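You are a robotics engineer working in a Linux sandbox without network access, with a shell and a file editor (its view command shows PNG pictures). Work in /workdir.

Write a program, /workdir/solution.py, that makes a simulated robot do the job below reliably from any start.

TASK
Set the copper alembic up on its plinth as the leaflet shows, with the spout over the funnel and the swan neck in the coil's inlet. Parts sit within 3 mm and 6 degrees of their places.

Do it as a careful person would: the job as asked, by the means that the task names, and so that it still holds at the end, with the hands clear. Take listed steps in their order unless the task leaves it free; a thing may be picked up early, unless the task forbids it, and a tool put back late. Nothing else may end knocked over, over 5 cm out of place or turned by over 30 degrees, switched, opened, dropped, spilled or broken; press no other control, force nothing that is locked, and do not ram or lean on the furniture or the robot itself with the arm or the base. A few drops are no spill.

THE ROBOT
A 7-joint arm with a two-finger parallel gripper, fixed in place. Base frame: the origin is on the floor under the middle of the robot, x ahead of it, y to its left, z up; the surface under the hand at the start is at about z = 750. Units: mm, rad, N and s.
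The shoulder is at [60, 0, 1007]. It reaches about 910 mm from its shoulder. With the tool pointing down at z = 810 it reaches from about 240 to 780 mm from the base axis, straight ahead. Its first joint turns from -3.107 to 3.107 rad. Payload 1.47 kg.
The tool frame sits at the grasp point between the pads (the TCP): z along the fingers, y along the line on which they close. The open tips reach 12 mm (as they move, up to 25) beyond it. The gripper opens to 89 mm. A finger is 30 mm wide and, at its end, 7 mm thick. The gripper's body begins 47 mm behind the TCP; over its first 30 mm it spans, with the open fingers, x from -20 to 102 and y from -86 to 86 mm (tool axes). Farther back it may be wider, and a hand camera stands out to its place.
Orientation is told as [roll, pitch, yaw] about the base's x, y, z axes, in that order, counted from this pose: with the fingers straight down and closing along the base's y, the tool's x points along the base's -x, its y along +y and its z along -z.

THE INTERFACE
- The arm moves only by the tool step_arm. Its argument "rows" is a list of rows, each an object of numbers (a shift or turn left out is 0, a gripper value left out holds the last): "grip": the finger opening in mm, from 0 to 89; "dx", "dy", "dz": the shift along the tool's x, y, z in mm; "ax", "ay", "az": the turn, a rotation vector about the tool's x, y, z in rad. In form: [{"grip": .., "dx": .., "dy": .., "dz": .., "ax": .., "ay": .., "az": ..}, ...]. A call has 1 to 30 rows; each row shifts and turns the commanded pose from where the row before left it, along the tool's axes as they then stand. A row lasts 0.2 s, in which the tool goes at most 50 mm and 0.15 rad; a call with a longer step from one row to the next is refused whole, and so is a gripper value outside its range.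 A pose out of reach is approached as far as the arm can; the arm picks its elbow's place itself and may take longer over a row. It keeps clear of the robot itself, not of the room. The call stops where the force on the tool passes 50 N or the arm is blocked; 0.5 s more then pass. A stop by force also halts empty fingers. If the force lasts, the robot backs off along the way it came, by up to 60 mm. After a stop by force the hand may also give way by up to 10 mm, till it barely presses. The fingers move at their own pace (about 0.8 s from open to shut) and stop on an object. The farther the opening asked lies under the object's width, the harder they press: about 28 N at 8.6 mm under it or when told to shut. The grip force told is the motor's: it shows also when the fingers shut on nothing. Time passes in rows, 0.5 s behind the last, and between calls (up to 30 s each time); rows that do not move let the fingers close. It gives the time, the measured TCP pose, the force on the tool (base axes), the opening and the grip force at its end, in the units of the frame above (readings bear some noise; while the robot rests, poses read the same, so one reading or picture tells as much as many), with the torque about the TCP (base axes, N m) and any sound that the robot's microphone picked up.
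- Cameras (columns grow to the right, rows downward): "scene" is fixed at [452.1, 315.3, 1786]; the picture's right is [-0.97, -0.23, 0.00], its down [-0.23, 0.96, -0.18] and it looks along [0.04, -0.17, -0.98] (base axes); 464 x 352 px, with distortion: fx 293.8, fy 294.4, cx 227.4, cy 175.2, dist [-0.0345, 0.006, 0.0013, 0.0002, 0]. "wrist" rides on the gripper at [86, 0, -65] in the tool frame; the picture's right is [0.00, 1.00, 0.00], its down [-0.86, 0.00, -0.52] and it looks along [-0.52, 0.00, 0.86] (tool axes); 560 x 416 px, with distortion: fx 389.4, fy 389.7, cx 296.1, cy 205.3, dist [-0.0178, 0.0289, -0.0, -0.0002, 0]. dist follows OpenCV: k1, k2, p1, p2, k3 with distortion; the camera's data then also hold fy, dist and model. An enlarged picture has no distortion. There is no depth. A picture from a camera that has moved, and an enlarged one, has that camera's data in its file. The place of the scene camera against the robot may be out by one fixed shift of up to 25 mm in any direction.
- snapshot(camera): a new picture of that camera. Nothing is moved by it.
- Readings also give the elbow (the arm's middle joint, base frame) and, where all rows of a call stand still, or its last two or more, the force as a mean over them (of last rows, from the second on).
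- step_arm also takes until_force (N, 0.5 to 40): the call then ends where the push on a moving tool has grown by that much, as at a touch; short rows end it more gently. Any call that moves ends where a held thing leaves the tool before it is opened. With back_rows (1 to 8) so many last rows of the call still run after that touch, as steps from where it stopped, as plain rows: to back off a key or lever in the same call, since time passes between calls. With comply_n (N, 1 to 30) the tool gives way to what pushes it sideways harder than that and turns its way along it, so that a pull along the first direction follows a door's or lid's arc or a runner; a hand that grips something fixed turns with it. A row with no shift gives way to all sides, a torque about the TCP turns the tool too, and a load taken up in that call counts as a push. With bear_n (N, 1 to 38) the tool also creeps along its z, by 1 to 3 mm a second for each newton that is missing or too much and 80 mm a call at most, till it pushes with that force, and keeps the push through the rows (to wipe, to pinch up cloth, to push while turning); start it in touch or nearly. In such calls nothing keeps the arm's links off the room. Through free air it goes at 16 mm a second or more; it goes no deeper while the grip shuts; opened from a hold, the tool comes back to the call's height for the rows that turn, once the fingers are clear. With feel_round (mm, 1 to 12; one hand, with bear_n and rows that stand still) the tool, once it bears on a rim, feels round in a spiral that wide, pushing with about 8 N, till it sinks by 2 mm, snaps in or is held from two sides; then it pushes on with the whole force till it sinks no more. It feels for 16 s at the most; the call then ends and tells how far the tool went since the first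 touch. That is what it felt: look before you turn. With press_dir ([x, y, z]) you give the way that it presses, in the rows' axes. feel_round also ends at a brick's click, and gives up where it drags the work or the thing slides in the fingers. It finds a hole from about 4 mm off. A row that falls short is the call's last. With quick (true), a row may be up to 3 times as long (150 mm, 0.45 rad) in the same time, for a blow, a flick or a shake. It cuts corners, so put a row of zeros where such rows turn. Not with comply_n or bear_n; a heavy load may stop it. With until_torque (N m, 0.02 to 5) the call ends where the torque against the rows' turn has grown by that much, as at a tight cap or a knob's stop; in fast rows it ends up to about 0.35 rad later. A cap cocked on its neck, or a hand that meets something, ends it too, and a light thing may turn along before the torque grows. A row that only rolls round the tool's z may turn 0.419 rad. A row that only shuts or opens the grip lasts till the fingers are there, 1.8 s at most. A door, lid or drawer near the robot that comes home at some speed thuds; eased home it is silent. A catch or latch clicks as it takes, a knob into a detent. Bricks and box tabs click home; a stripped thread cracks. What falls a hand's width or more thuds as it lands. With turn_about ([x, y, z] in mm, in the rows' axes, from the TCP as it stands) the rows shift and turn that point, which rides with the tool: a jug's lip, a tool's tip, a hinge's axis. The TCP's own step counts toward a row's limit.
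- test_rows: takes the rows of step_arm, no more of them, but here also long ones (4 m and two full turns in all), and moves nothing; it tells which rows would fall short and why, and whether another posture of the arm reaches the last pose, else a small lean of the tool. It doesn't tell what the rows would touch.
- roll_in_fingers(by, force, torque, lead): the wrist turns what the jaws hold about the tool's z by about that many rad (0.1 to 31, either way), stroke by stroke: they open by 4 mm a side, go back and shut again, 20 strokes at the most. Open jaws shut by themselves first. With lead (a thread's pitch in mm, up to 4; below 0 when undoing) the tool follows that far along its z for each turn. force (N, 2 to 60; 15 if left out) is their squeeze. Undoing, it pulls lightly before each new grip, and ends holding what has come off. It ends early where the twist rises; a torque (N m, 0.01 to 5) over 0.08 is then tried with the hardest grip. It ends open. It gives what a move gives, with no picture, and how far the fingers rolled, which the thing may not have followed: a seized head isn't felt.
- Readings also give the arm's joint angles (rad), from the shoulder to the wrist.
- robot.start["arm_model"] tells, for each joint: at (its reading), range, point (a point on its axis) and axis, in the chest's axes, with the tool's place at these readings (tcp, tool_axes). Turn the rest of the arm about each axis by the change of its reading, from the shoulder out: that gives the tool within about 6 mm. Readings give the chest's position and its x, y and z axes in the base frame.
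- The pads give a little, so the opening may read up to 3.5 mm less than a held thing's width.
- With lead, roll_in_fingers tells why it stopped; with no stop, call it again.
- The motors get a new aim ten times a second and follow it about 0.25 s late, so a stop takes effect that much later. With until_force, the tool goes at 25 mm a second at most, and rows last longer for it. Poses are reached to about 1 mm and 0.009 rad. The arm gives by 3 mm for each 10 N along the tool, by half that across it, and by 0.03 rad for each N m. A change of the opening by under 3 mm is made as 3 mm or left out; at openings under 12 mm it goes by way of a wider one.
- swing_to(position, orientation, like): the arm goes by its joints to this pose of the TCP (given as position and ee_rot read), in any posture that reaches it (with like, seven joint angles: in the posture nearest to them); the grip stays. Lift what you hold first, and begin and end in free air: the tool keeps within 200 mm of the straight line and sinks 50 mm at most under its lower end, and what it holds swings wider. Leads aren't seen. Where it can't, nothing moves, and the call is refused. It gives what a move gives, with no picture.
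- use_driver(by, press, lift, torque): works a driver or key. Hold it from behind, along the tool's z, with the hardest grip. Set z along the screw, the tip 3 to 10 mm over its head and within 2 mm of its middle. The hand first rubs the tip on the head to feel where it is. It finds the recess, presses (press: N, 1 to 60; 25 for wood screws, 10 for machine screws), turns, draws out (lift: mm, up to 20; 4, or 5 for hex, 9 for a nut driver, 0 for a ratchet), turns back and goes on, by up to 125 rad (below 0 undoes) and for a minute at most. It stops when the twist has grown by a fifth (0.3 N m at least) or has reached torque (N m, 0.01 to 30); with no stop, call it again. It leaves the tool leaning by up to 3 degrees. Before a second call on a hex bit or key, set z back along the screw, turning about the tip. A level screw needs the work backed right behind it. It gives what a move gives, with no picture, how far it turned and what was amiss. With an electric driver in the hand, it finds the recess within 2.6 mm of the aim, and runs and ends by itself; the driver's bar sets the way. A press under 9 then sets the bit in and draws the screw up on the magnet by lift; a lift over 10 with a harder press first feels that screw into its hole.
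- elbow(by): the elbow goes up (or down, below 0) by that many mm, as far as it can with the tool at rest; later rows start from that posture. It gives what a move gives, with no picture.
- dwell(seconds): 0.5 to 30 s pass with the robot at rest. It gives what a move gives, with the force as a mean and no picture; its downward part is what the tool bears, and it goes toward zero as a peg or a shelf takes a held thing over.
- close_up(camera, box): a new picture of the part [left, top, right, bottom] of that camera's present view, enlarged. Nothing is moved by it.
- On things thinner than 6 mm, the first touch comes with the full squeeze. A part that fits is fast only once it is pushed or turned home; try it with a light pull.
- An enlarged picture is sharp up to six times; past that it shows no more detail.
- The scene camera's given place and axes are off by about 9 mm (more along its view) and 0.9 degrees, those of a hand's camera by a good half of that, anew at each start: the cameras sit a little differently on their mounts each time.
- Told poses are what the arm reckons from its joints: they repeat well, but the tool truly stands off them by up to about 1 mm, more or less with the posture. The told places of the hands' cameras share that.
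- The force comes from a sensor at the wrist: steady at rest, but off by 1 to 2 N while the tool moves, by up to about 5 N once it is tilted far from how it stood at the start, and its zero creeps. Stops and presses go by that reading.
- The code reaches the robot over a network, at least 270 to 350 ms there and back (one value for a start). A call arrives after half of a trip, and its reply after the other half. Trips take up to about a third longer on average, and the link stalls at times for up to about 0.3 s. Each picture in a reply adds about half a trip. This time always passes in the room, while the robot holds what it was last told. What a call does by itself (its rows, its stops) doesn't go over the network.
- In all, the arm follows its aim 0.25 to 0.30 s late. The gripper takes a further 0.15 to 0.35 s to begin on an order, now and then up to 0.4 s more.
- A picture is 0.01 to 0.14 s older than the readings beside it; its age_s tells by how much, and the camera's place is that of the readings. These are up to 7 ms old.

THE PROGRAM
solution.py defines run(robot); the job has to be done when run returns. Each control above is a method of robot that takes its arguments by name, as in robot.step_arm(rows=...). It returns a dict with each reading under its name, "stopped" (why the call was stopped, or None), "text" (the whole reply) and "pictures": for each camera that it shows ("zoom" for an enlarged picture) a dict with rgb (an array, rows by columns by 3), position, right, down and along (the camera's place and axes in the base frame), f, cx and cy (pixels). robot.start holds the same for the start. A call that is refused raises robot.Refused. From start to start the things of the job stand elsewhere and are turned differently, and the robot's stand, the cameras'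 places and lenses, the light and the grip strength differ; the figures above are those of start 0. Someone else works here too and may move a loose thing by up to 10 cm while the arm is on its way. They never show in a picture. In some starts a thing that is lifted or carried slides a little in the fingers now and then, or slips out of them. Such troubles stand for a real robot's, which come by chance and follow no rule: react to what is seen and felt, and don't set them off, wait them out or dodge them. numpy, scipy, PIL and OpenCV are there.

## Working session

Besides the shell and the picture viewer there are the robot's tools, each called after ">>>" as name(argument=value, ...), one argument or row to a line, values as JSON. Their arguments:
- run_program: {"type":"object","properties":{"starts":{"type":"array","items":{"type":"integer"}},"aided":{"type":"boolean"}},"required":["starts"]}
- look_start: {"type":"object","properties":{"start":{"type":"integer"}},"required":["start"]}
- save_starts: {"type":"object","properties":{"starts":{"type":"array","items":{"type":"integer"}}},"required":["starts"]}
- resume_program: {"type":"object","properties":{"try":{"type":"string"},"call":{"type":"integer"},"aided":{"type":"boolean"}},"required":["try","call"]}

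Start 0 reads:
time_s: 0.0
position: [381.1, 97.7, 1107.7]
ee_rot: [0.0, -0.002, 0.0]
ft_force: [0.0, 0.0, 0.0]
torque: [0.0, 0.0, 0.0]
finger_gap: 88.9
gripper_force: 0.0
joint angles: [1.253, -0.651, -0.642, 2.066, -0.374, 1.62, -2.443]
elbow: [45.1, -147.0, 1264.9]
chest position: [-0.0, 0.0, 1007.2]
chest axes: [[1.0, 0.0004, 0.0], [-0.0004, 1.0, 0.0], [0.0, 0.0, 1.0]]
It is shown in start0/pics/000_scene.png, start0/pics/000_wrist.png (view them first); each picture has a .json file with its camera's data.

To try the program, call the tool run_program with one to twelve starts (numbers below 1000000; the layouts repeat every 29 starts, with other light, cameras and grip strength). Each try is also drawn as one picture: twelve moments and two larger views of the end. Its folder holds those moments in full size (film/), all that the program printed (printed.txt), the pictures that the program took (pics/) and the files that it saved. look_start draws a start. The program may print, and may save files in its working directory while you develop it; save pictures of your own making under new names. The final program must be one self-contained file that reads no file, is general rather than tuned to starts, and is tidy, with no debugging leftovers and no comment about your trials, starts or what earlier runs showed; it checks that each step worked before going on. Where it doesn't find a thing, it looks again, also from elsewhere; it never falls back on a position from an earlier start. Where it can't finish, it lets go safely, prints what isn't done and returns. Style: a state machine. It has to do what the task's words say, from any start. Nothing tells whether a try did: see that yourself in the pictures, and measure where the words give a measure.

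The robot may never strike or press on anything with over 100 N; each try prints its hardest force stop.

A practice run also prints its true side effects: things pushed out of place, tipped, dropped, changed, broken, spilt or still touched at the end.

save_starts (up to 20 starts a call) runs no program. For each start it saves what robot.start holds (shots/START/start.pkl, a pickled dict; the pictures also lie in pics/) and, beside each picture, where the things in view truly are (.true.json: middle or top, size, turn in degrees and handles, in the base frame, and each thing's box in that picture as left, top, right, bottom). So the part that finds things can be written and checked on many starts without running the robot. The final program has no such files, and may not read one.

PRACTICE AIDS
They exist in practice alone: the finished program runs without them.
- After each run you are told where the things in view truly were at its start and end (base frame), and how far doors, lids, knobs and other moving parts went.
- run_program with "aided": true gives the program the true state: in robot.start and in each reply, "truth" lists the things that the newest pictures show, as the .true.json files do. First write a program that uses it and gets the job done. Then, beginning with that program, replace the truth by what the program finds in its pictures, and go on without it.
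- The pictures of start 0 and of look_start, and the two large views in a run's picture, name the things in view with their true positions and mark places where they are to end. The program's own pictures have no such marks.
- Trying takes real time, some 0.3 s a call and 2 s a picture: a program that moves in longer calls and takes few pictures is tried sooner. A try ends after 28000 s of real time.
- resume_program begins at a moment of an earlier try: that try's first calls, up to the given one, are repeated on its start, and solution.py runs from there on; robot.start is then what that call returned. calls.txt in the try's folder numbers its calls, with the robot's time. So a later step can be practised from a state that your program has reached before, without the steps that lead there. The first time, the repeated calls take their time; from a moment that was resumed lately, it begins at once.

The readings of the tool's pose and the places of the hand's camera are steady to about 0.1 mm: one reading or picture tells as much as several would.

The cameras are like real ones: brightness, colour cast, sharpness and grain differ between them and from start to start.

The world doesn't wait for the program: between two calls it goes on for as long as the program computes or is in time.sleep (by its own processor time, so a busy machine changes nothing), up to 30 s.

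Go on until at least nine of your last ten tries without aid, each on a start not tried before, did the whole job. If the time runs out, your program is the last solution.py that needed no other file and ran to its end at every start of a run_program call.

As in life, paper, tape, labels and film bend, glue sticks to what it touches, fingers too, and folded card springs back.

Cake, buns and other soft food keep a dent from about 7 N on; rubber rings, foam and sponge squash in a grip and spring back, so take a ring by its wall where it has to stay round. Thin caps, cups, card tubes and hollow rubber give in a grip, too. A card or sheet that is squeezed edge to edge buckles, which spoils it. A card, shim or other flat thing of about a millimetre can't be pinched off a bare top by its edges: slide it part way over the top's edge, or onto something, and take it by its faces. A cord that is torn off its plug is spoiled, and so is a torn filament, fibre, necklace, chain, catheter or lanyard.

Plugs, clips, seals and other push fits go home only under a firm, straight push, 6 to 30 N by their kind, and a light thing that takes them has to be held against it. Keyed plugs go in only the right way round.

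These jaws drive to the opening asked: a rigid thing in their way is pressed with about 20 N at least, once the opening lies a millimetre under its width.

```bash
cd /workdir; ls -laR . | head -50; cat start0/pics/*.json; nproc; free -g; python3 -c "import numpy, scipy, cv2, PIL; print(numpy.__version__, scipy.__version__, cv2.__version__, PIL.__version__)"; python3 --version
```

```text
.:
total 16
drwxr-xr-x  4 agent agent 4096 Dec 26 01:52 .
drwxr-xr-x 22 root  root  4096 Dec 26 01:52 ..
drwxr-xr-x  2 agent agent 4096 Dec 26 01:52 pics
drwxr-xr-x  3 agent agent 4096 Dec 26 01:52 start0

./pics:
total 8
drwxr-xr-x 2 agent agent 4096 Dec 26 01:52 .
drwxr-xr-x 4 agent agent 4096 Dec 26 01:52 ..

./start0:
total 12
drwxr-xr-x 3 agent agent 4096 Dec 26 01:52 .
drwxr-xr-x 4 agent agent 4096 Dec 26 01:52 ..
drwxr-xr-x 2 agent agent 4096 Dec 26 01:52 pics

./start0/pics:
total 592
drwxr-xr-x 2 agent agent   4096 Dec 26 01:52 .
drwxr-xr-x 3 agent agent   4096 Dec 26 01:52 ..
-rw-r--r-- 1 agent agent    274 Jan  1  1970 000_scene.json
-rw-r--r-- 1 agent agent 261952 Jan  1  1970 000_scene.png
-rw-r--r-- 1 agent agent    267 Jan  1  1970 000_wrist.json
-rw-r--r-- 1 agent agent 324988 Jan  1  1970 000_wrist.png
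{"position": [452.1, 315.3, 1786.0], "right": [-0.9725, -0.2329, 0.0], "down": [-0.2291, 0.9568, -0.1787], "along": [0.0416, -0.1738, -0.9839], "f": 293.8, "cx": 227.4, "cy": 175.2, "fy": 294.4, "dist": [-0.0345, 0.006, 0.0013, 0.0002, 0], "model": "radial", "age_s": 0.047}{"position": [295.2, 97.0, 1172.4], "right": [-0.0001, 1.0, -0.0005], "down": [0.856, 0.0004, 0.517], "along": [0.517, -0.0003, -0.856], "f": 389.4, "cx": 296.1, "cy": 205.3, "fy": 389.7, "dist": [-0.0178, 0.0289, -0.0, -0.0002, 0], "model": "radial", "age_s": 0.035}2
               total        used        free      shared  buff/cache   available
Mem:               3           0           3           0           0           3
Swap:              0           0           0
2.3.5 1.16.1 4.12.0 12.3.0
Python 3.13.15
```

View /workdir/start0/pics/000_scene.png

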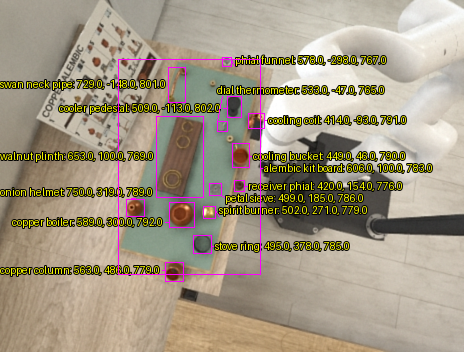

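View /workdir/start0/pics/000_wrist.png

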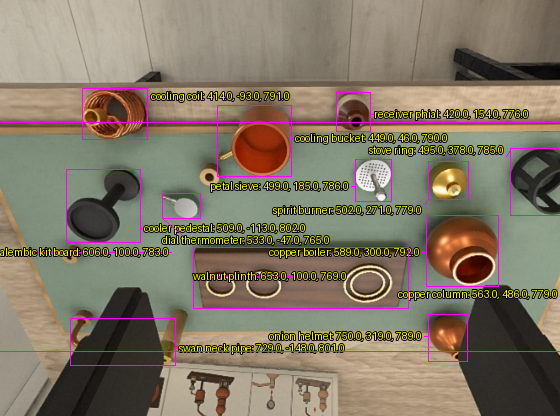

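>>> save_starts(
  starts=[0,1,2,3,4,5,6,7,8,9,10,11,12,13,14,15,16,17,18,19],
)

```text
shots/0: start.pkl, pics/000_scene.true.json, pics/000_wrist.true.json
shots/1: start.pkl, pics/000_scene.true.json, pics/000_wrist.true.json
shots/2: start.pkl, pics/000_scene.true.json, pics/000_wrist.true.json
shots/3: start.pkl, pics/000_scene.true.json, pics/000_wrist.true.json
shots/4: start.pkl, pics/000_scene.true.json, pics/000_wrist.true.json
shots/5: start.pkl, pics/000_scene.true.json, pics/000_wrist.true.json
shots/6: start.pkl, pics/000_scene.true.json, pics/000_wrist.true.json
shots/7: start.pkl, pics/000_scene.true.json, pics/000_wrist.true.json
shots/8: start.pkl, pics/000_scene.true.json, pics/000_wrist.true.json
shots/9: start.pkl, pics/000_scene.true.json, pics/000_wrist.true.json
shots/10: start.pkl, pics/000_scene.true.json, pics/000_wrist.true.json
shots/11: start.pkl, pics/000_scene.true.json, pics/000_wrist.true.json
shots/12: start.pkl, pics/000_scene.true.json, pics/000_wrist.true.json
shots/13: start.pkl, pics/000_scene.true.json, pics/000_wrist.true.json
shots/14: start.pkl, pics/000_scene.true.json, pics/000_wrist.true.json
shots/15: start.pkl, pics/000_scene.true.json, pics/000_wrist.true.json
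shots/16: start.pkl, pics/000_scene.true.json, pics/000_wrist.true.json
shots/17: start.pkl, pics/000_scene.true.json, pics/000_wrist.true.json
shots/18: start.pkl, pics/000_scene.true.json, pics/000_wrist.true.json
shots/19: start.pkl, pics/000_scene.true.json, pics/000_wrist.true.json
```

>>> look_start(
  start=1,
)

```text
time_s: 0.0
position: [418.1, -8.4, 1052.2]
ee_rot: [0.002, -0.002, 0.0]
ft_force: [0.0, 0.0, 0.0]
torque: [0.0, 0.0, 0.0]
finger_gap: 88.7
gripper_force: 0.1
joint angles: [-1.405, -0.902, 0.906, 2.143, 0.67, 1.642, 2.461]
elbow: [66.2, 214.0, 1213.8]
chest position: [0.1, -0.0, 1007.0]
chest axes: [[1.0, 0.0004, 0.0], [-0.0004, 1.0, 0.0], [0.0, 0.0, 1.0]]
pictures: runs/002_start1/pics/000_scene.png, runs/002_start1/pics/000_wrist.png
```

```bash
cd /workdir; ls -R shots/0 runs; cat shots/0/pics/000_scene.true.json; echo; cat shots/0/pics/000_wrist.true.json; python3 -c "
import pickle
d=pickle.load(open('shots/0/start.pkl','rb'))
for k,v in d.items():
    if k!='pictures': print(k,v)
for k,v in d['pictures'].items():
    print(k,{a:(b if a!='rgb' else b.shape) for a,b in v.items()})
"
```

```text
runs:
002_start1

runs/002_start1:
pics

runs/002_start1/pics:
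000_scene.json
000_scene.png
000_wrist.json
000_wrist.png

shots/0:
pics
start.pkl

shots/0/pics:
000_scene.json
000_scene.png
000_scene.true.json
000_wrist.json
000_wrist.png
000_wrist.true.json
{"time_s": 0.0, "things": [{"name": "spirit burner", "centre": [502.0, 271.0, 779.0], "size": [40.0, 40.0, 41.0], "yaw": -141.0, "tilt": 0, "foot_top_z": [759.0, 800.0], "box": [203, 206, 215, 218]}, {"name": "stove ring", "centre": [495.0, 378.0, 785.0], "size": [58.0, 58.0, 52.0], "yaw": -161.0, "tilt": 0, "foot_top_z": [759.0, 811.0], "box": [193, 235, 211, 253]}, {"name": "copper boiler", "centre": [589.0, 300.0, 792.0], "size": [86.0, 86.0, 67.0], "yaw": -2.0, "tilt": 0, "foot_top_z": [759.0, 826.0], "box": [169, 202, 194, 227]}, {"name": "copper column", "centre": [563.0, 486.0, 779.0], "size": [50.0, 50.0, 48.0], "yaw": -66.0, "tilt": 18, "foot_top_z": [746.0, 812.0], "box": [165, 262, 183, 281]}, {"name": "petal sieve", "centre": [499.0, 185.0, 786.0], "size": [41.0, 41.0, 55.0], "yaw": 81.0, "tilt": 0, "foot_top_z": [759.0, 814.0], "box": [209, 183, 221, 195]}, {"name": "onion helmet", "centre": [750.0, 319.0, 789.0], "size": [58.0, 55.0, 60.0], "yaw": 158.0, "tilt": 0, "foot_top_z": [759.0, 819.0], "box": [126, 199, 144, 216]}, {"name": "cooler pedestal", "centre": [509.0, -113.0, 802.0], "size": [50.0, 50.0, 86.0], "yaw": -76.0, "tilt": 0, "foot_top_z": [759.0, 845.0], "box": [227, 96, 241, 117]}, {"name": "receiver phial", "centre": [420.0, 154.0, 776.0], "size": [32.0, 32.0, 52.0], "yaw": 125.0, "tilt": 0, "foot_top_z": [750.0, 802.0], "box": [234, 180, 244, 191]}, {"name": "phial funnel", "centre": [578.0, -298.0, 767.0], "size": [32.0, 32.0, 34.0], "yaw": -9.0, "tilt": 0, "foot_top_z": [750.0, 784.0], "box": [222, 57, 231, 66]}, {"name": "cooling bucket", "centre":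 [449.0, 46.0, 790.0], "size": [91.0, 57.0, 62.0], "yaw": -60.0, "tilt": 0, "foot_top_z": [759.0, 821.0], "box": [232, 143, 249, 167]}, {"name": "cooling coil", "centre": [414.0, -93.0, 791.0], "size": [49.0, 47.0, 74.0], "yaw": 27.0, "tilt": 13, "foot_top_z": [748.0, 835.0], "box": [248, 113, 264, 128]}, {"name": "swan neck pipe", "centre": [729.0, -148.0, 801.0], "size": [154.0, 18.0, 84.0], "yaw": -90.0, "tilt": 0, "foot_top_z": [759.0, 843.0], "box": [168, 67, 185, 102]}, {"name": "dial thermometer", "centre": [533.0, -47.0, 765.0], "size": [28.0, 12.0, 45.0], "yaw": 154.0, "tilt": 90, "foot_top_z": [759.0, 771.0], "box": [217, 121, 227, 131]}, {"name": "alembic kit board", "centre": [606.0, 100.0, 783.0], "size": [740.0, 335.0, 65.0], "yaw": -90.0, "tilt": 0, "foot_top_z": [750.0, 815.0], "box": [118, 59, 260, 274]}, {"name": "walnut plinth", "centre": [653.0, 100.0, 769.0], "size": [280.0, 100.0, 20.0], "yaw": -90.0, "tilt": 0, "foot_top_z": [759.0, 779.0], "box": [156, 116, 203, 197]}]}
{"time_s": 0.0, "things": [{"name": "spirit burner", "centre": [502.0, 271.0, 779.0], "size": [40.0, 40.0, 41.0], "yaw": -141.0, "tilt": 0, "foot_top_z": [759.0, 800.0], "box": [428, 161, 468, 199]}, {"name": "stove ring", "centre": [495.0, 378.0, 785.0], "size": [58.0, 58.0, 52.0], "yaw": -161.0, "tilt": 0, "foot_top_z": [759.0, 811.0], "box": [510, 148, 591, 215]}, {"name": "copper boiler", "centre": [589.0, 300.0, 792.0], "size": [86.0, 86.0, 67.0], "yaw": -2.0, "tilt": 0, "foot_top_z": [759.0, 826.0], "box": [426, 215, 498, 286]}, {"name": "copper column", "centre": [563.0, 486.0, 779.0], "size": [50.0, 50.0, 48.0], "yaw": -66.0, "tilt": 18, "foot_top_z": [746.0, 812.0], "box": [584, 210, 594, 238]}, {"name": "petal sieve", "centre": [499.0, 185.0, 786.0], "size": [41.0, 41.0,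 55.0], "yaw": 81.0, "tilt": 0, "foot_top_z": [759.0, 814.0], "box": [355, 159, 391, 201]}, {"name": "onion helmet", "centre": [750.0, 319.0, 789.0], "size": [58.0, 55.0, 60.0], "yaw": 158.0, "tilt": 0, "foot_top_z": [759.0, 819.0], "box": [428, 314, 467, 361]}, {"name": "cooler pedestal", "centre": [509.0, -113.0, 802.0], "size": [50.0, 50.0, 86.0], "yaw": -76.0, "tilt": 0, "foot_top_z": [759.0, 845.0], "box": [66, 169, 140, 242]}, {"name": "receiver phial", "centre": [420.0, 154.0, 776.0], "size": [32.0, 32.0, 52.0], "yaw": 125.0, "tilt": 0, "foot_top_z": [750.0, 802.0], "box": [336, 92, 370, 131]}, {"name": "phial funnel", "centre": [578.0, -298.0, 767.0], "size": [32.0, 32.0, 34.0], "yaw": -9.0, "tilt": 0, "foot_top_z": [750.0, 784.0]}, {"name": "cooling bucket", "centre": [449.0, 46.0, 790.0], "size": [91.0, 57.0, 62.0], "yaw": -60.0, "tilt": 0, "foot_top_z": [759.0, 821.0], "box": [217, 105, 291, 176]}, {"name": "cooling coil", "centre": [414.0, -93.0, 791.0], "size": [49.0, 47.0, 74.0], "yaw": 27.0, "tilt": 13, "foot_top_z": [748.0, 835.0], "box": [82, 88, 147, 139]}, {"name": "swan neck pipe", "centre": [729.0, -148.0, 801.0], "size": [154.0, 18.0, 84.0], "yaw": -90.0, "tilt": 0, "foot_top_z": [759.0, 843.0], "box": [70, 318, 175, 365]}, {"name": "dial thermometer", "centre": [533.0, -47.0, 765.0], "size": [28.0, 12.0, 45.0], "yaw": 154.0, "tilt": 90, "foot_top_z": [759.0, 771.0], "box": [162, 193, 200, 218]}, {"name": "alembic kit board", "centre": [606.0, 100.0, 783.0], "size": [740.0, 335.0, 65.0], "yaw": -90.0, "tilt": 0, "foot_top_z": [750.0, 815.0], "box": [-2, 122, 594, 351]}, {"name": "walnut plinth", "centre": [653.0, 100.0, 769.0], "size": [280.0, 100.0, 20.0], "yaw": -90.0, "tilt": 0, "foot_top_z": [759.0, 779.0], "box": [193, 247, 408, 308]}]}stopped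 None
text time_s: 0.0
position: [381.1, 97.7, 1107.7]
ee_rot: [0.0, -0.002, 0.0]
ft_force: [0.0, 0.0, 0.0]
torque: [0.0, 0.0, 0.0]
finger_gap: 88.9
gripper_force: 0.0
joint angles: [1.253, -0.651, -0.642, 2.066, -0.374, 1.62, -2.443]
elbow: [45.1, -147.0, 1264.9]
chest position: [-0.0, 0.0, 1007.2]
chest axes: [[1.0, 0.0004, 0.0], [-0.0004, 1.0, 0.0], [0.0, 0.0, 1.0]]
time_s 0.0
position [381.1, 97.7, 1107.7]
ee_rot [0.0, -0.002, 0.0]
ft_force [0.0, 0.0, 0.0]
torque [0.0, 0.0, 0.0]
finger_gap 88.9
gripper_force 0.0
joint angles [1.253, -0.651, -0.642, 2.066, -0.374, 1.62, -2.443]
elbow [45.1, -147.0, 1264.9]
chest position [-0.0, 0.0, 1007.2]
chest axes [[1.0, 0.0004, 0.0], [-0.0004, 1.0, 0.0], [0.0, 0.0, 1.0]]
arm_model {'at': [1.25262, -0.65153, -0.64246, 2.0663, -0.37298, 1.61879, -2.44433], 'range': [[-3.05433, 3.05433], [-2.02458, 2.05949], [-3.05433, 3.05433], [-0.05236, 3.15905], [-3.05433, 3.05433], [-1.65806, 3.10669], [-3.05433, 3.05433]], 'point': [[60.0, 0.0, 0.0], [60.0, 0.0, 0.0], [4.4, -168.8, 233.0], [44.7, -146.8, 258.5], [322.5, 48.8, 347.4], [322.5, 48.8, 347.4], [380.9, 97.5, 250.5]], 'axis': [[0.0, 0.0, 1.0], [-0.9498, 0.3129, 0.0], [-0.1897, -0.5759, 0.7952], [-0.6114, 0.703, 0.3633], [0.7661, 0.6409, 0.0491], [-0.6416, 0.767, -0.0007], [0.0013, 0.0001, -1.0]], 'slides': [False, False, False, False, False, False, False], 'tcp': [381.1, 97.6, 100.7], 'tool_axes': [[-1.0, 0.0007, -0.0013], [0.0007, 1.0, 0.0001], [0.0013, 0.0001, -1.0]]}
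scene {'position': array([ 452.1,  315.3, 1786. ]), 'right': array([-0.9725, -0.2329,  0.    ]), 'down': array([-0.2291,  0.9568, -0.1787]), 'along': array([ 0.0416, -0.1738, -0.9839]), 'f': 293.8, 'cx': 227.4, 'cy': 175.2, 'fy': 294.4, 'dist': array([-0.0345,  0.006 ,  0.0013,  0.0002,  0.    ]), 'model': 'radial', 'age_s': 0.047, 'rgb': (352, 464, 3)}
wrist {'position': array([ 295.2,   97. , 1172.4]), 'right': array([-1.e-04,  1.e+00, -5.e-04]), 'down': array([8.56e-01, 4.00e-04, 5.17e-01]), 'along': array([ 5.17e-01, -3.00e-04, -8.56e-01]), 'f': 389.4, 'cx': 296.1, 'cy': 205.3, 'fy': 389.7, 'dist': array([-0.0178,  0.0289, -0.    , -0.0002,  0.    ]), 'model': 'radial', 'age_s': 0.035, 'rgb': (416, 560, 3)}
```

View /workdir/runs/002_start1/pics/000_scene.png

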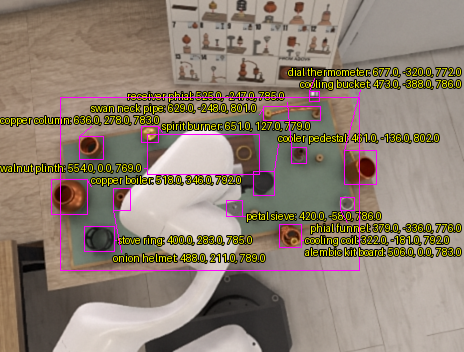

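View /workdir/runs/002_start1/pics/000_wrist.png

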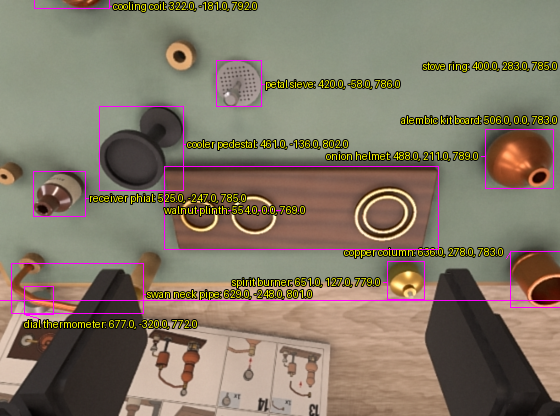

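```bash
cd /workdir; mkdir -p dev view; cat > dev/mont.py <<'E'
import pickle, numpy as np, cv2, sys
for cam,cols,n in (('scene',4,12),('wrist',3,9)):
  for b in range(0,20,n):
    ims=[]
    for s in range(b,min(b+n,20)):
        d=pickle.load(open(f'shots/{s}/start.pkl','rb'))
        im=d['pictures'][cam]['rgb'][:,:,::-1].copy()
        cv2.putText(im,str(s),(5,20),0,0.7,(0,0,255),2)
        ims.append(im)
    H=max(i.shape[0] for i in ims);W=max(i.shape[1] for i in ims)
    rows=(len(ims)+cols-1)//cols
    M=np.zeros((rows*H,cols*W,3),np.uint8)
    for k,i in enumerate(ims):
        M[k//cols*H:k//cols*H+i.shape[0],k%cols*W:k%cols*W+i.shape[1]]=i
    cv2.imwrite(f'view/m_{cam}_{b}.png',M)
E
python3 dev/mont.py; python3 - <<'E'
import json,pickle
for s in range(20):
    d=pickle.load(open(f'shots/{s}/start.pkl','rb'))
    t=json.load(open(f'shots/{s}/pics/000_scene.true.json'))['things']
    t2=json.load(open(f'shots/{s}/pics/000_wrist.true.json'))['things']
    print('---',s,d['position'],d['ee_rot'],d['chest position'] if 'chest position' in d else [k for k in d], d['pictures']['scene']['position'],d['pictures']['scene']['rgb'].shape,d['pictures']['wrist']['f'],d['pictures']['wrist']['rgb'].shape)
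    for x in t: print('   ',x['name'],x['centre'],x['size'],x['yaw'],x['tilt'],x['foot_top_z'], [k for k in x if k not in('name','centre','size','yaw','tilt','foot_top_z','box')])
    if s>3: break
E
```

```text
--- 0 [381.1, 97.7, 1107.7] [0.0, -0.002, 0.0] [-0.0, 0.0, 1007.2] [ 452.1  315.3 1786. ] (352, 464, 3) 389.4 (416, 560, 3)
    spirit burner [502.0, 271.0, 779.0] [40.0, 40.0, 41.0] -141.0 0 [759.0, 800.0] []
    stove ring [495.0, 378.0, 785.0] [58.0, 58.0, 52.0] -161.0 0 [759.0, 811.0] []
    copper boiler [589.0, 300.0, 792.0] [86.0, 86.0, 67.0] -2.0 0 [759.0, 826.0] []
    copper column [563.0, 486.0, 779.0] [50.0, 50.0, 48.0] -66.0 18 [746.0, 812.0] []
    petal sieve [499.0, 185.0, 786.0] [41.0, 41.0, 55.0] 81.0 0 [759.0, 814.0] []
    onion helmet [750.0, 319.0, 789.0] [58.0, 55.0, 60.0] 158.0 0 [759.0, 819.0] []
    cooler pedestal [509.0, -113.0, 802.0] [50.0, 50.0, 86.0] -76.0 0 [759.0, 845.0] []
    receiver phial [420.0, 154.0, 776.0] [32.0, 32.0, 52.0] 125.0 0 [750.0, 802.0] []
    phial funnel [578.0, -298.0, 767.0] [32.0, 32.0, 34.0] -9.0 0 [750.0, 784.0] []
    cooling bucket [449.0, 46.0, 790.0] [91.0, 57.0, 62.0] -60.0 0 [759.0, 821.0] []
    cooling coil [414.0, -93.0, 791.0] [49.0, 47.0, 74.0] 27.0 13 [748.0, 835.0] []
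    swan neck pipe [729.0, -148.0, 801.0] [154.0, 18.0, 84.0] -90.0 0 [759.0, 843.0] []
    dial thermometer [533.0, -47.0, 765.0] [28.0, 12.0, 45.0] 154.0 90 [759.0, 771.0] []
    alembic kit board [606.0, 100.0, 783.0] [740.0, 335.0, 65.0] -90.0 0 [750.0, 815.0] []
    walnut plinth [653.0, 100.0, 769.0] [280.0, 100.0, 20.0] -90.0 0 [759.0, 779.0] []
--- 1 [418.1, -8.4, 1052.2] [0.002, -0.002, 0.0] [0.1, -0.0, 1007.0] [ 314.5   -8.1 1768.4] (352, 464, 3) 389.4 (416, 560, 3)
    spirit burner [651.0, 127.0, 779.0] [40.0, 40.0, 41.0] 150.0 0 [759.0, 800.0] []
    stove ring [400.0, 283.0, 785.0] [58.0, 58.0, 52.0] -166.0 0 [759.0, 811.0] []
    copper boiler [518.0, 346.0, 792.0] [86.0, 86.0, 67.0] 168.0 0 [759.0, 826.0] []
    copper column [636.0, 278.0, 783.0] [50.0, 50.0, 48.0] -128.0 0 [759.0, 807.0] []
    petal sieve [420.0, -58.0, 786.0] [41.0, 41.0, 55.0] 6.0 0 [759.0, 814.0] []
    onion helmet [488.0, 211.0, 789.0] [58.0, 55.0, 60.0] 105.0 0 [759.0, 819.0] []
    cooler pedestal [461.0, -136.0, 802.0] [50.0, 50.0, 86.0] -87.0 0 [759.0, 845.0] []
    receiver phial [525.0, -247.0, 785.0] [32.0, 32.0, 52.0] -67.0 0 [759.0, 811.0] []
    phial funnel [379.0, -336.0, 776.0] [32.0, 32.0, 34.0] 61.0 0 [759.0, 793.0] []
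    cooling bucket [473.0, -388.0, 786.0] [91.0, 57.0, 62.0] 3.0 19 [746.0, 825.0] []
    cooling coil [322.0, -181.0, 792.0] [49.0, 47.0, 74.0] 20.0 19 [747.0, 837.0] []
    swan neck pipe [629.0, -248.0, 801.0] [154.0, 18.0, 84.0] -90.0 0 [759.0, 843.0] []
    dial thermometer [677.0, -320.0, 772.0] [28.0, 12.0, 45.0] 77.0 0 [750.0, 795.0] []
    alembic kit board [506.0, 0.0, 783.0] [740.0, 335.0, 65.0] -90.0 0 [750.0, 815.0] []
    walnut plinth [554.0, 0.0, 769.0] [280.0, 100.0, 20.0] -90.0 0 [759.0, 779.0] []
--- 2 [428.3, -241.7, 1017.8] [0.0, 0.0, 0.002] [0.1, 0.0, 1007.0] [ 362.2  -66.9 1767.9] (352, 464, 3) 389.4 (416, 560, 3)
    spirit burner [525.0, 248.0, 776.0] [40.0, 40.0, 41.0] 17.0 21 [748.0, 804.0] []
    stove ring [562.0, 333.0, 785.0] [58.0, 58.0, 52.0] -76.0 0 [759.0, 811.0] []
    copper boiler [671.0, 445.0, 788.0] [86.0, 86.0, 67.0] -129.0 12 [742.0, 834.0] []
    copper column [698.0, 245.0, 783.0] [50.0, 50.0, 48.0] -90.0 0 [759.0, 807.0] []
    petal sieve [520.0, 40.0, 782.0] [41.0, 41.0, 55.0] 1.0 17 [750.0, 815.0] []
    onion helmet [847.0, 189.0, 789.0] [58.0, 55.0, 60.0] -87.0 0 [759.0, 819.0] []
    cooler pedestal [640.0, -252.0, 802.0] [50.0, 50.0, 86.0] 112.0 0 [759.0, 845.0] []
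    receiver phial [519.0, -16.0, 776.0] [32.0, 32.0, 52.0] -1.0 0 [750.0, 802.0] []
    phial funnel [748.0, -317.0, 776.0] [32.0, 32.0, 34.0] -123.0 0 [759.0, 793.0] []
    cooling bucket [541.0, -287.0, 790.0] [91.0, 57.0, 62.0] 162.0 0 [759.0, 821.0] []
    cooling coil [616.0, 150.0, 796.0] [49.0, 47.0, 74.0] -26.0 0 [759.0, 833.0] []
    swan neck pipe [829.0, -198.0, 801.0] [154.0, 18.0, 84.0] -90.0 0 [759.0, 843.0] []
    dial thermometer [710.0, -209.0, 765.0] [28.0, 12.0, 45.0] 40.0 90 [759.0, 771.0] []
--- 3 [418.7, 262.8, 1064.5] [0.0, 0.0, 0.0] [-0.0, 0.1, 1007.0] [ 328.2  -94.7 1795.9] (352, 464, 3) 389.4 (416, 560, 3)
    spirit burner [856.0, 120.0, 770.0] [40.0, 40.0, 41.0] -178.0 0 [750.0, 791.0] []
    stove ring [422.0, 379.0, 783.0] [58.0, 58.0, 52.0] 161.0 18 [747.0, 820.0] []
    copper boiler [580.0, 319.0, 792.0] [86.0, 86.0, 67.0] 14.0 0 [759.0, 826.0] []
    copper column [371.0, 38.0, 779.0] [50.0, 50.0, 48.0] 40.0 17 [745.0, 812.0] []
    petal sieve [597.0, 218.0, 786.0] [41.0, 41.0, 55.0] -121.0 0 [759.0, 814.0] []
    onion helmet [457.0, 145.0, 789.0] [58.0, 55.0, 60.0] -115.0 0 [759.0, 819.0] []
    cooler pedestal [612.0, -330.0, 802.0] [50.0, 50.0, 86.0] -3.0 0 [759.0, 845.0] []
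    receiver phial [408.0, -63.0, 785.0] [32.0, 32.0, 52.0] 7.0 0 [759.0, 811.0] []
    phial funnel [370.0, 232.0, 767.0] [32.0, 32.0, 34.0] -164.0 0 [750.0, 784.0] []
    cooling bucket [503.0, -235.0, 790.0] [91.0, 57.0, 62.0] 174.0 0 [759.0, 821.0] []
    cooling coil [406.0, -186.0, 796.0] [49.0, 47.0, 74.0] -144.0 0 [759.0, 833.0] []
    swan neck pipe [679.0, -248.0, 801.0] [154.0, 18.0, 84.0] -90.0 0 [759.0, 843.0] []
    dial thermometer [464.0, -370.0, 765.0] [28.0, 12.0, 45.0] -173.0 90 [759.0, 771.0] []
    alembic kit board [556.0, 0.0, 783.0] [740.0, 335.0, 65.0] -90.0 0 [750.0, 815.0] []
    walnut plinth [603.0, 0.0, 769.0] [280.0, 100.0, 20.0] -90.0 0 [759.0, 779.0] []
--- 4 [532.1, -46.3, 1037.5] [0.0, 0.0, 0.0] [0.2, -0.1, 1007.0] [ 217.    43.3 2166.6] (352, 464, 3) 389.4 (416, 560, 3)
    spirit burner [474.0, -72.0, 775.0] [40.0, 40.0, 41.0] -15.0 20 [748.0, 803.0] []
    stove ring [531.0, 382.0, 783.0] [58.0, 58.0, 52.0] -107.0 16 [748.0, 818.0] []
    copper boiler [696.0, 348.0, 792.0] [86.0, 86.0, 67.0] -138.0 0 [759.0, 826.0] []
    copper column [559.0, 268.0, 783.0] [50.0, 50.0, 48.0] 26.0 0 [759.0, 807.0] []
    petal sieve [473.0, 140.0, 783.0] [41.0, 41.0, 55.0] 76.0 22 [748.0, 817.0] []
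    onion helmet [847.0, 181.0, 784.0] [58.0, 55.0, 60.0] -50.0 15 [745.0, 823.0] []
    cooler pedestal [539.0, 25.0, 802.0] [50.0, 50.0, 86.0] -63.0 0 [759.0, 845.0] []
    receiver phial [740.0, -224.0, 785.0] [32.0, 32.0, 52.0] 179.0 0 [759.0, 811.0] []
    phial funnel [585.0, 153.0, 776.0] [32.0, 32.0, 34.0] -77.0 0 [759.0, 793.0] []
    cooling bucket [528.0, -351.0, 790.0] [91.0, 57.0, 62.0] 89.0 0 [759.0, 821.0] []
    cooling coil [592.0, -178.0, 796.0] [49.0, 47.0, 74.0] -159.0 0 [759.0, 833.0] []
    swan neck pipe [779.0, -248.0, 801.0] [154.0, 18.0, 84.0] -90.0 0 [759.0, 843.0] []
    dial thermometer [643.0, -271.0, 765.0] [28.0, 12.0, 45.0] -147.0 90 [759.0, 771.0] []
    alembic kit board [656.0, 0.0, 783.0] [740.0, 335.0, 65.0] -90.0 0 [750.0, 815.0] []
    walnut plinth [703.0, 0.0, 769.0] [280.0, 100.0, 20.0] -90.0 0 [759.0, 779.0] []
```

View /workdir/view/m_scene_0.png

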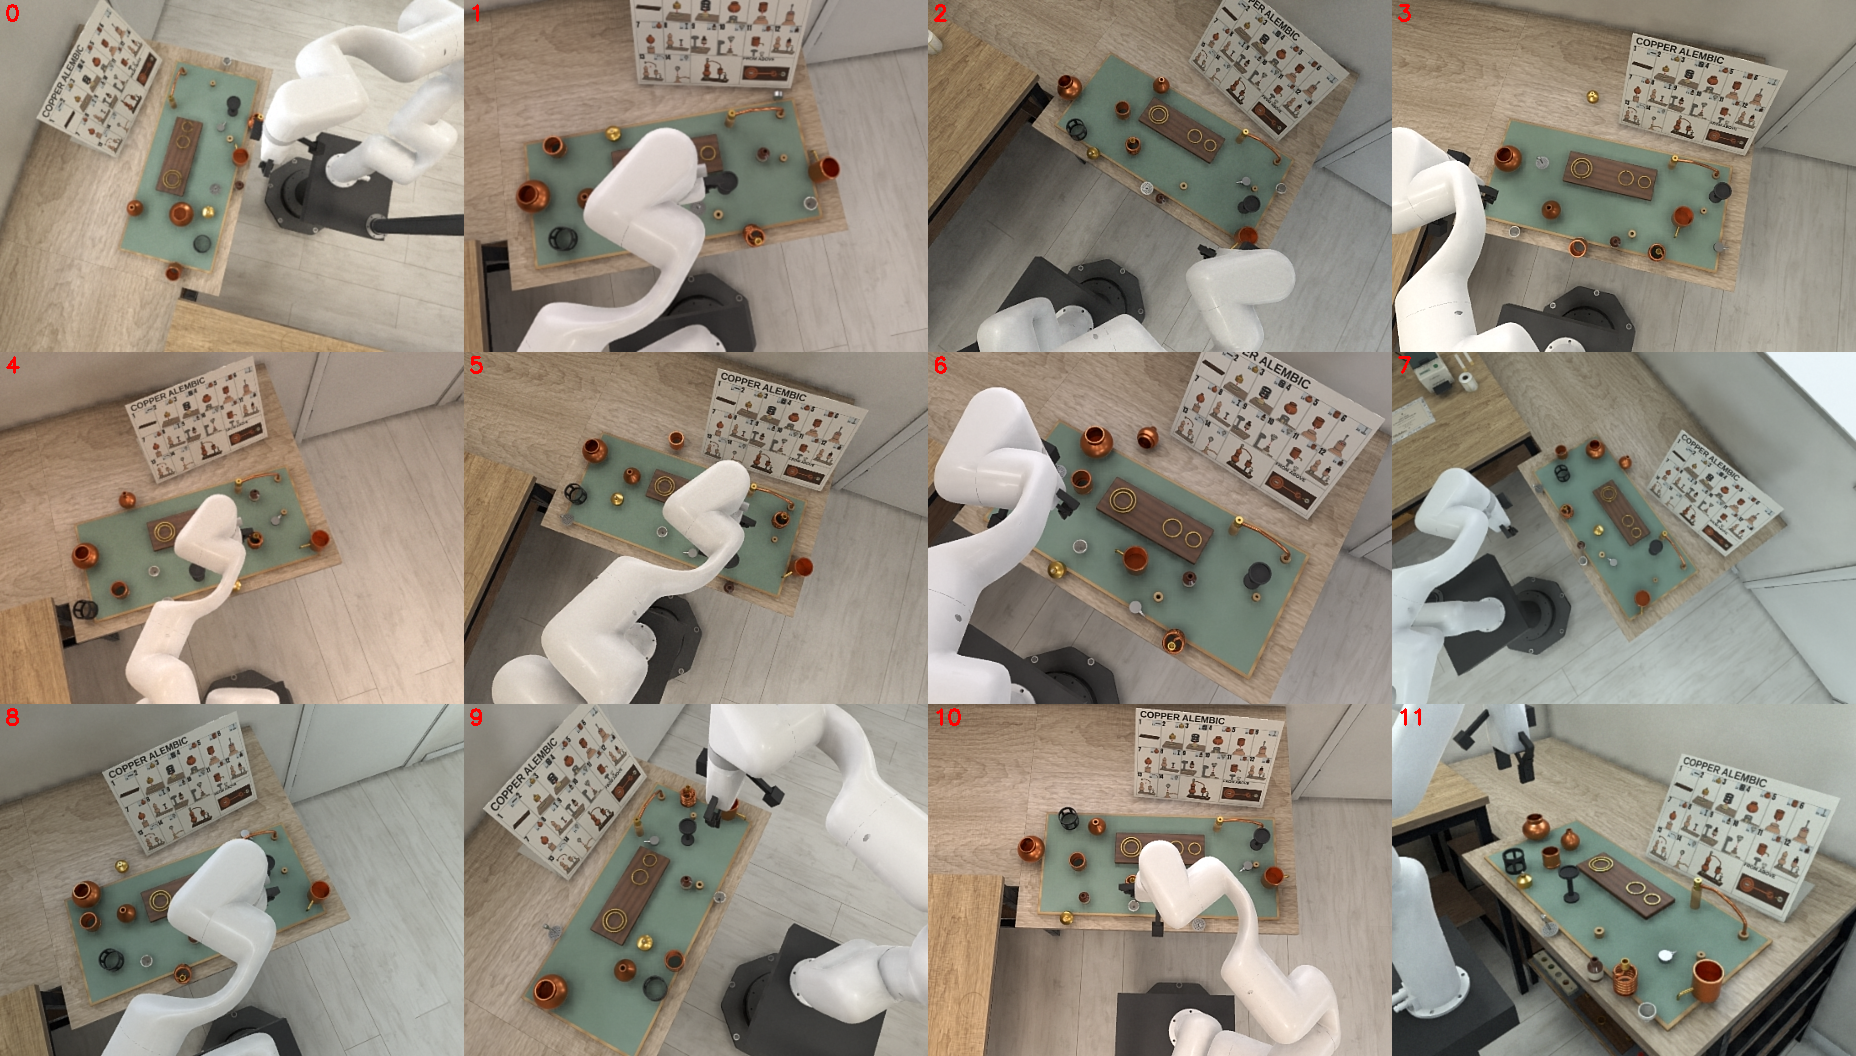

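View /workdir/view/m_wrist_0.png

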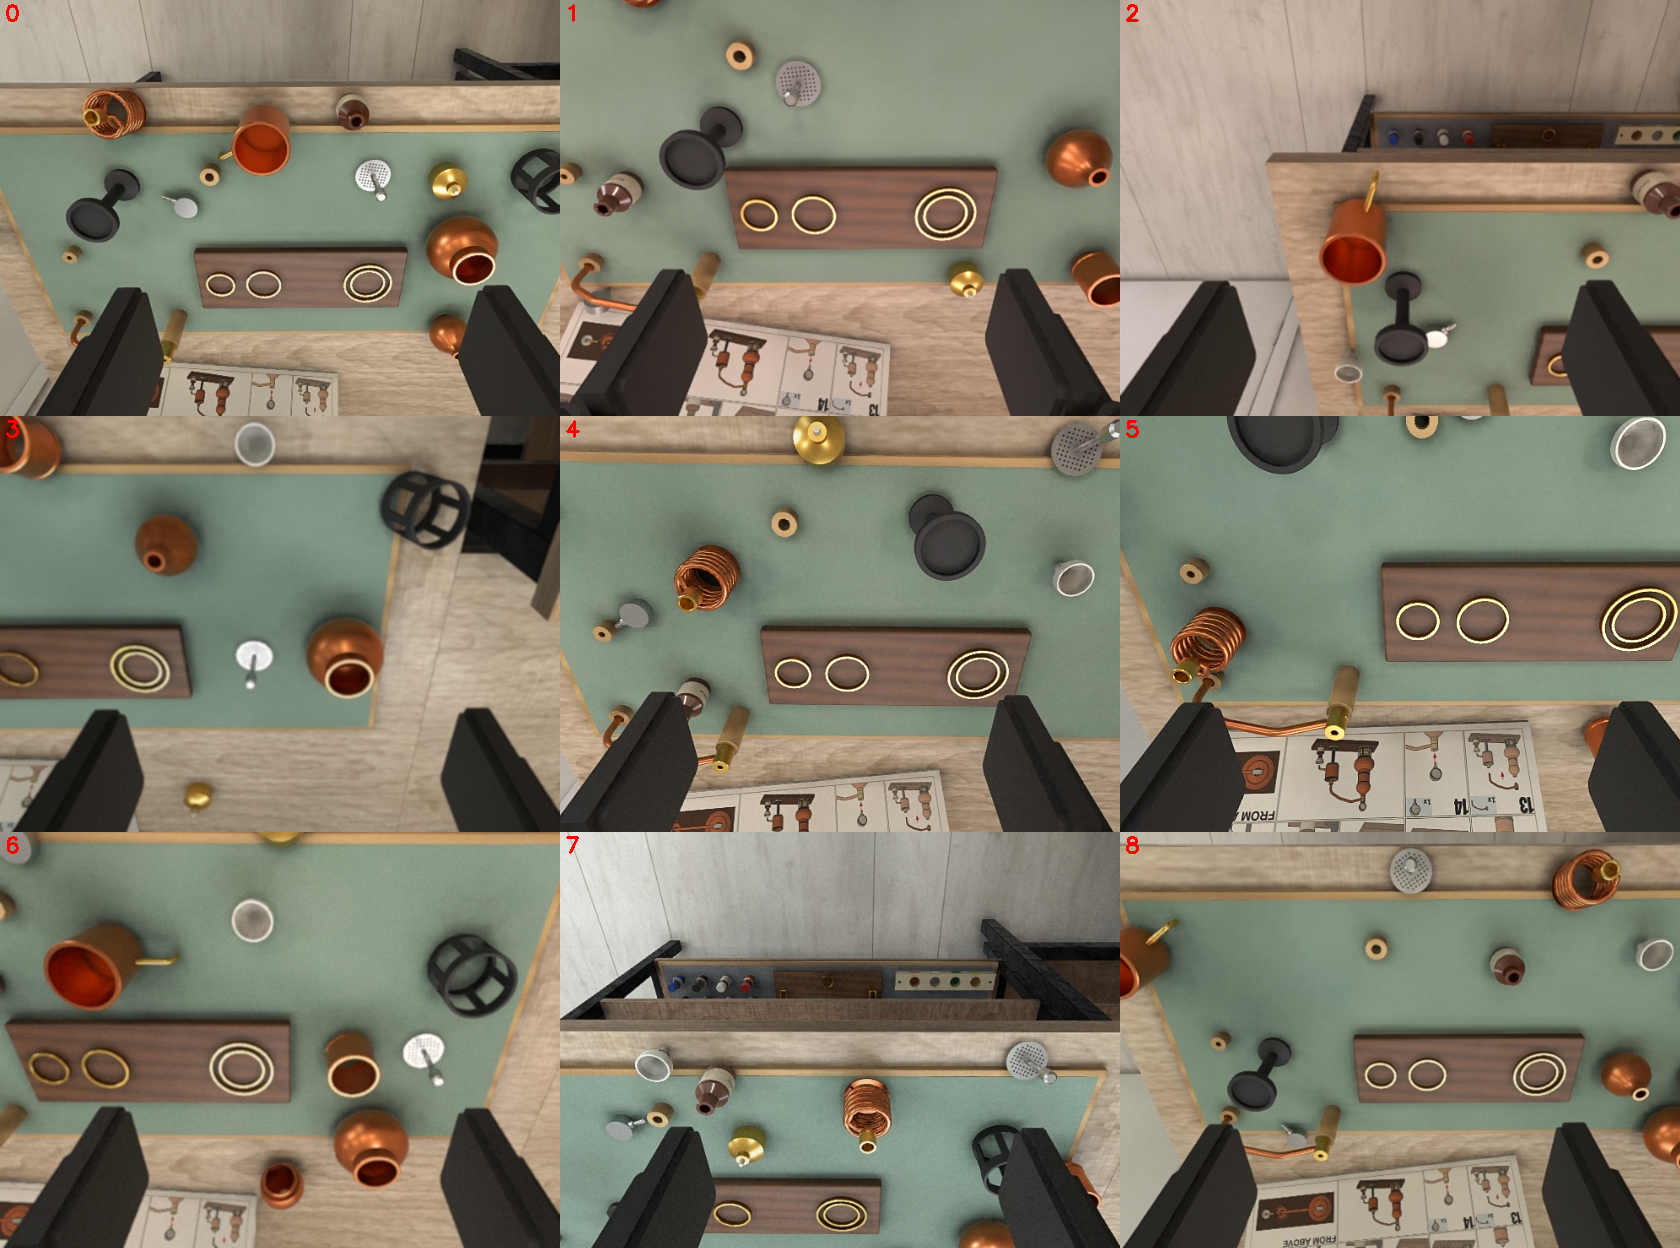

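>>> save_starts(
  starts=[20,21,22,23,24,25,26,27,28,29,30,31,32,33,34,35,36,37,38,39],
)

```text
shots/20: start.pkl, pics/000_scene.true.json, pics/000_wrist.true.json
shots/21: start.pkl, pics/000_scene.true.json, pics/000_wrist.true.json
shots/22: start.pkl, pics/000_scene.true.json, pics/000_wrist.true.json
shots/23: start.pkl, pics/000_scene.true.json, pics/000_wrist.true.json
shots/24: start.pkl, pics/000_scene.true.json, pics/000_wrist.true.json
shots/25: start.pkl, pics/000_scene.true.json, pics/000_wrist.true.json
shots/26: start.pkl, pics/000_scene.true.json, pics/000_wrist.true.json
shots/27: start.pkl, pics/000_scene.true.json, pics/000_wrist.true.json
shots/28: start.pkl, pics/000_scene.true.json, pics/000_wrist.true.json
shots/29: start.pkl, pics/000_scene.true.json, pics/000_wrist.true.json
shots/30: start.pkl, pics/000_scene.true.json, pics/000_wrist.true.json
shots/31: start.pkl, pics/000_scene.true.json, pics/000_wrist.true.json
shots/32: start.pkl, pics/000_scene.true.json, pics/000_wrist.true.json
shots/33: start.pkl, pics/000_scene.true.json, pics/000_wrist.true.json
shots/34: start.pkl, pics/000_scene.true.json, pics/000_wrist.true.json
shots/35: start.pkl, pics/000_scene.true.json, pics/000_wrist.true.json
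shots/36: start.pkl, pics/000_scene.true.json, pics/000_wrist.true.json
shots/37: start.pkl, pics/000_scene.true.json, pics/000_wrist.true.json
shots/38: start.pkl, pics/000_scene.true.json, pics/000_wrist.true.json
shots/39: start.pkl, pics/000_scene.true.json, pics/000_wrist.true.json
```

```bash
cd /workdir; cat > dev/lib0.py <<'E'
import numpy as np, cv2, time, pickle
from scipy.spatial.transform import Rotation as Rot
R0=np.diag([-1.,1.,-1.])
def rot_of(e): return Rot.from_euler('xyz',e).as_matrix()@R0
def eul_of(R): return Rot.from_matrix(R@R0.T).as_euler('xyz')
class Arm:
    def __init__(s,robot):
        s.r=robot; s.last=robot.start
        s.p=np.array(robot.start['position'],float); s.R=rot_of(robot.start['ee_rot'])
    def rows(s,p,R,step=45,ang=0.14,grip=None):
        p=np.array(p,float)
        rv=Rot.from_matrix(s.R.T@R).as_rotvec()
        n=max(1,int(np.ceil(max(np.linalg.norm(p-s.p)/step,np.linalg.norm(rv)/ang))))
        out=[];Rc=s.R;d=(p-s.p)/n
        for i in range(n):
            t=Rc.T@d
            row=dict(dx=t[0],dy=t[1],dz=t[2],ax=rv[0]/n,ay=rv[1]/n,az=rv[2]/n)
            row={k:float(v) for k,v in row.items()}
            if grip is not None: row['grip']=float(grip)
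            out.append(row); Rc=Rc@Rot.from_rotvec(rv/n).as_matrix()
        return out
    def go(s,p,R=None,step=45,grip=None,**kw):
        if R is None: R=s.R
        rows=s.rows(p,R,step=step,grip=grip)
        for i in range(0,len(rows),30):
            s.last=s.r.step_arm(rows=rows[i:i+30],**kw)
        s.p=np.array(s.last['position'],float); s.R=rot_of(s.last['ee_rot'])
        return s.last
E
cat dev/lib0.py > solution.py; cat >> solution.py <<'E'
def run(robot):
    a=Arm(robot)
    t=time.time()
    r=a.go([500,-120,1000],rot_of([0,-0.55,0]))
    print(r['text'], list(r.keys()), list(r['pictures'].keys()), time.time()-t)
    r=robot.snapshot(camera='wrist')
    print(r['text'], list(r.keys()))
    for box in ([0,0,280,208],[280,0,560,208],[0,208,280,416],[280,208,560,416],[140,104,420,312],[250,180,310,240]):
        r=robot.close_up(camera='wrist',box=box)
        z=r['pictures']['zoom']
        print(r['text'],{k:(v if k!='rgb' else v.shape) for k,v in z.items()})
    r=robot.close_up(camera='scene',box=[220,20,400,160])
    z=r['pictures']['zoom']
    print(r['text'],{k:(v if k!='rgb' else v.shape) for k,v in z.items()})
    print(robot.test_rows(rows=[dict(dx=-400.)]))
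E
```

```text
(no output)
```

>>> run_program(
  starts=[3],
  aided=true,
)

```text
start 3: the program ran to its end; ended at 7 s after 10 calls; force stops 0; side effects: none; picture: runs/004_start3/film.png
truly, at the start (base frame, mm): spirit burner middle [856.0, 120.0, 770.0], turned -178.0 degrees; stove ring middle [422.0, 379.0, 783.0], turned 161.0 degrees; copper boiler middle [580.0, 319.0, 792.0], turned 14.0 degrees; copper column middle [371.0, 38.0, 779.0], turned 40.0 degrees; petal sieve middle [597.0, 218.0, 786.0], turned -121.0 degrees; onion helmet middle [457.0, 145.0, 789.0], turned -115.0 degrees; cooler pedestal middle [612.0, -330.0, 802.0], turned -3.0 degrees; receiver phial middle [408.0, -63.0, 785.0], turned 7.0 degrees; phial funnel middle [370.0, 232.0, 767.0], turned -164.0 degrees; cooling bucket middle [503.0, -235.0, 790.0], turned 174.0 degrees; cooling coil middle [406.0, -186.0, 796.0], turned -144.0 degrees; swan neck pipe middle [679.0, -248.0, 801.0], turned -90.0 degrees; dial thermometer middle [464.0, -370.0, 765.0], turned -173.0 degrees; alembic kit board middle [556.0, 0.0, 783.0], turned -90.0 degrees; walnut plinth middle [603.0, 0.0, 769.0], turned -90.0 degrees
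truly, at the end (base frame, mm): spirit burner middle [856.0, 120.0, 770.0], turned -178.0 degrees; stove ring middle [422.0, 379.0, 783.0], turned 161.0 degrees; copper boiler middle [580.0, 319.0, 792.0], turned 14.0 degrees; copper column middle [371.0, 38.0, 779.0], turned 40.0 degrees; petal sieve middle [597.0, 218.0, 786.0], turned -121.0 degrees; onion helmet middle [457.0, 145.0, 789.0], turned -115.0 degrees; cooler pedestal middle [612.0, -330.0, 802.0], turned -3.0 degrees; receiver phial middle [408.0, -63.0, 785.0], turned 7.0 degrees; phial funnel middle [370.0, 232.0, 767.0], turned -164.0 degrees; cooling bucket middle [503.0, -235.0, 790.0], turned 174.0 degrees; cooling coil middle [406.0, -186.0, 796.0], turned -144.0 degrees; swan neck pipe middle [679.0, -248.0, 801.0], turned -90.0 degrees; dial thermometer middle [464.0, -370.0, 765.0], turned -173.0 degrees; alembic kit board middle [556.0, 0.0, 783.0], turned -90.0 degrees; walnut plinth middle [603.0, 0.0, 769.0], turned -90.0 degrees; alembic leaflet middle [872.0, -197.0, 883.0], turned -92.0 degrees
lder); short by 63.0 mm and 0.0 rad; no clear posture reaches the last pose from here; it does with the tool turned by [0.0, -0.524, 0.0] rad about the base axes)', 'truth': [{'name': 'spirit burner', 'centre': [856.0, 120.0, 770.0], 'size': [40.0, 40.0, 41.0], 'yaw': -178.0, 'tilt': 0, 'foot_top_z': [750.0, 791.0]}, {'name': 'stove ring', 'centre': [422.0, 379.0, 783.0], 'size': [58.0, 58.0, 52.0], 'yaw': 161.0, 'tilt': 18, 'foot_top_z': [747.0, 820.0]}, {'name': 'copper boiler', 'centre': [580.0, 319.0, 792.0], 'size': [86.0, 86.0, 67.0], 'yaw': 14.0, 'tilt': 0, 'foot_top_z': [759.0, 826.0]}, {'name': 'copper column', 'centre': [371.0, 38.0, 779.0], 'size': [50.0, 50.0, 48.0], 'yaw': 40.0, 'tilt':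 17, 'foot_top_z': [745.0, 812.0]}, {'name': 'petal sieve', 'centre': [597.0, 218.0, 786.0], 'size': [41.0, 41.0, 55.0], 'yaw': -121.0, 'tilt': 0, 'foot_top_z': [759.0, 814.0]}, {'name': 'onion helmet', 'centre': [457.0, 145.0, 789.0], 'size': [58.0, 55.0, 60.0], 'yaw': -115.0, 'tilt': 0, 'foot_top_z': [759.0, 819.0]}, {'name': 'cooler pedestal', 'centre': [612.0, -330.0, 802.0], 'size': [50.0, 50.0, 86.0], 'yaw': -3.0, 'tilt': 0, 'foot_top_z': [759.0, 845.0]}, {'name': 'receiver phial', 'centre': [408.0, -63.0, 785.0], 'size': [32.0, 32.0, 52.0], 'yaw': 7.0, 'tilt': 0, 'foot_top_z': [759.0, 811.0]}, {'name': 'phial funnel', 'centre': [370.0, 232.0, 767.0], 'size': [32.0, 32.0, 34.0], 'yaw': -164.0, 'tilt': 0, 'foot_top_z': [750.0, 784.0]}, {'name': 'cooling bucket', 'centre': [503.0, -235.0, 790.0], 'size': [91.0, 57.0, 62.0], 'yaw': 174.0, 'tilt': 0, 'foot_top_z': [759.0, 821.0]}, {'name': 'cooling coil', 'centre': [406.0, -186.0, 796.0], 'size': [49.0, 47.0, 74.0], 'yaw': -144.0, 'tilt': 0, 'foot_top_z': [759.0, 833.0]}, {'name': 'swan neck pipe', 'centre': [679.0, -248.0, 801.0], 'size': [154.0, 18.0, 84.0], 'yaw': -90.0, 'tilt': 0, 'foot_top_z': [759.0, 843.0]}, {'name': 'dial thermometer', 'centre': [464.0, -370.0, 765.0], 'size': [28.0, 12.0, 45.0], 'yaw': -173.0, 'tilt': 90, 'foot_top_z': [759.0, 771.0]}, {'name': 'alembic kit board', 'centre': [556.0, 0.0, 783.0], 'size': [740.0, 335.0, 65.0], 'yaw': -90.0, 'tilt': 0, 'foot_top_z': [750.0, 815.0]}, {'name': 'walnut plinth', 'centre': [603.0, 0.0, 769.0], 'size': [280.0, 100.0, 20.0], 'yaw': -90.0, 'tilt': 0, 'foot_top_z': [759.0, 779.0]}, {'name': 'alembic leaflet', 'centre': [872.0, -197.0, 883.0], 'size': [420.0, 193.0, 265.0], 'yaw': -92.0, 'tilt': 0, 'foot_top_z': [750.0, 1015.0]}], 'pictures': {}}
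```

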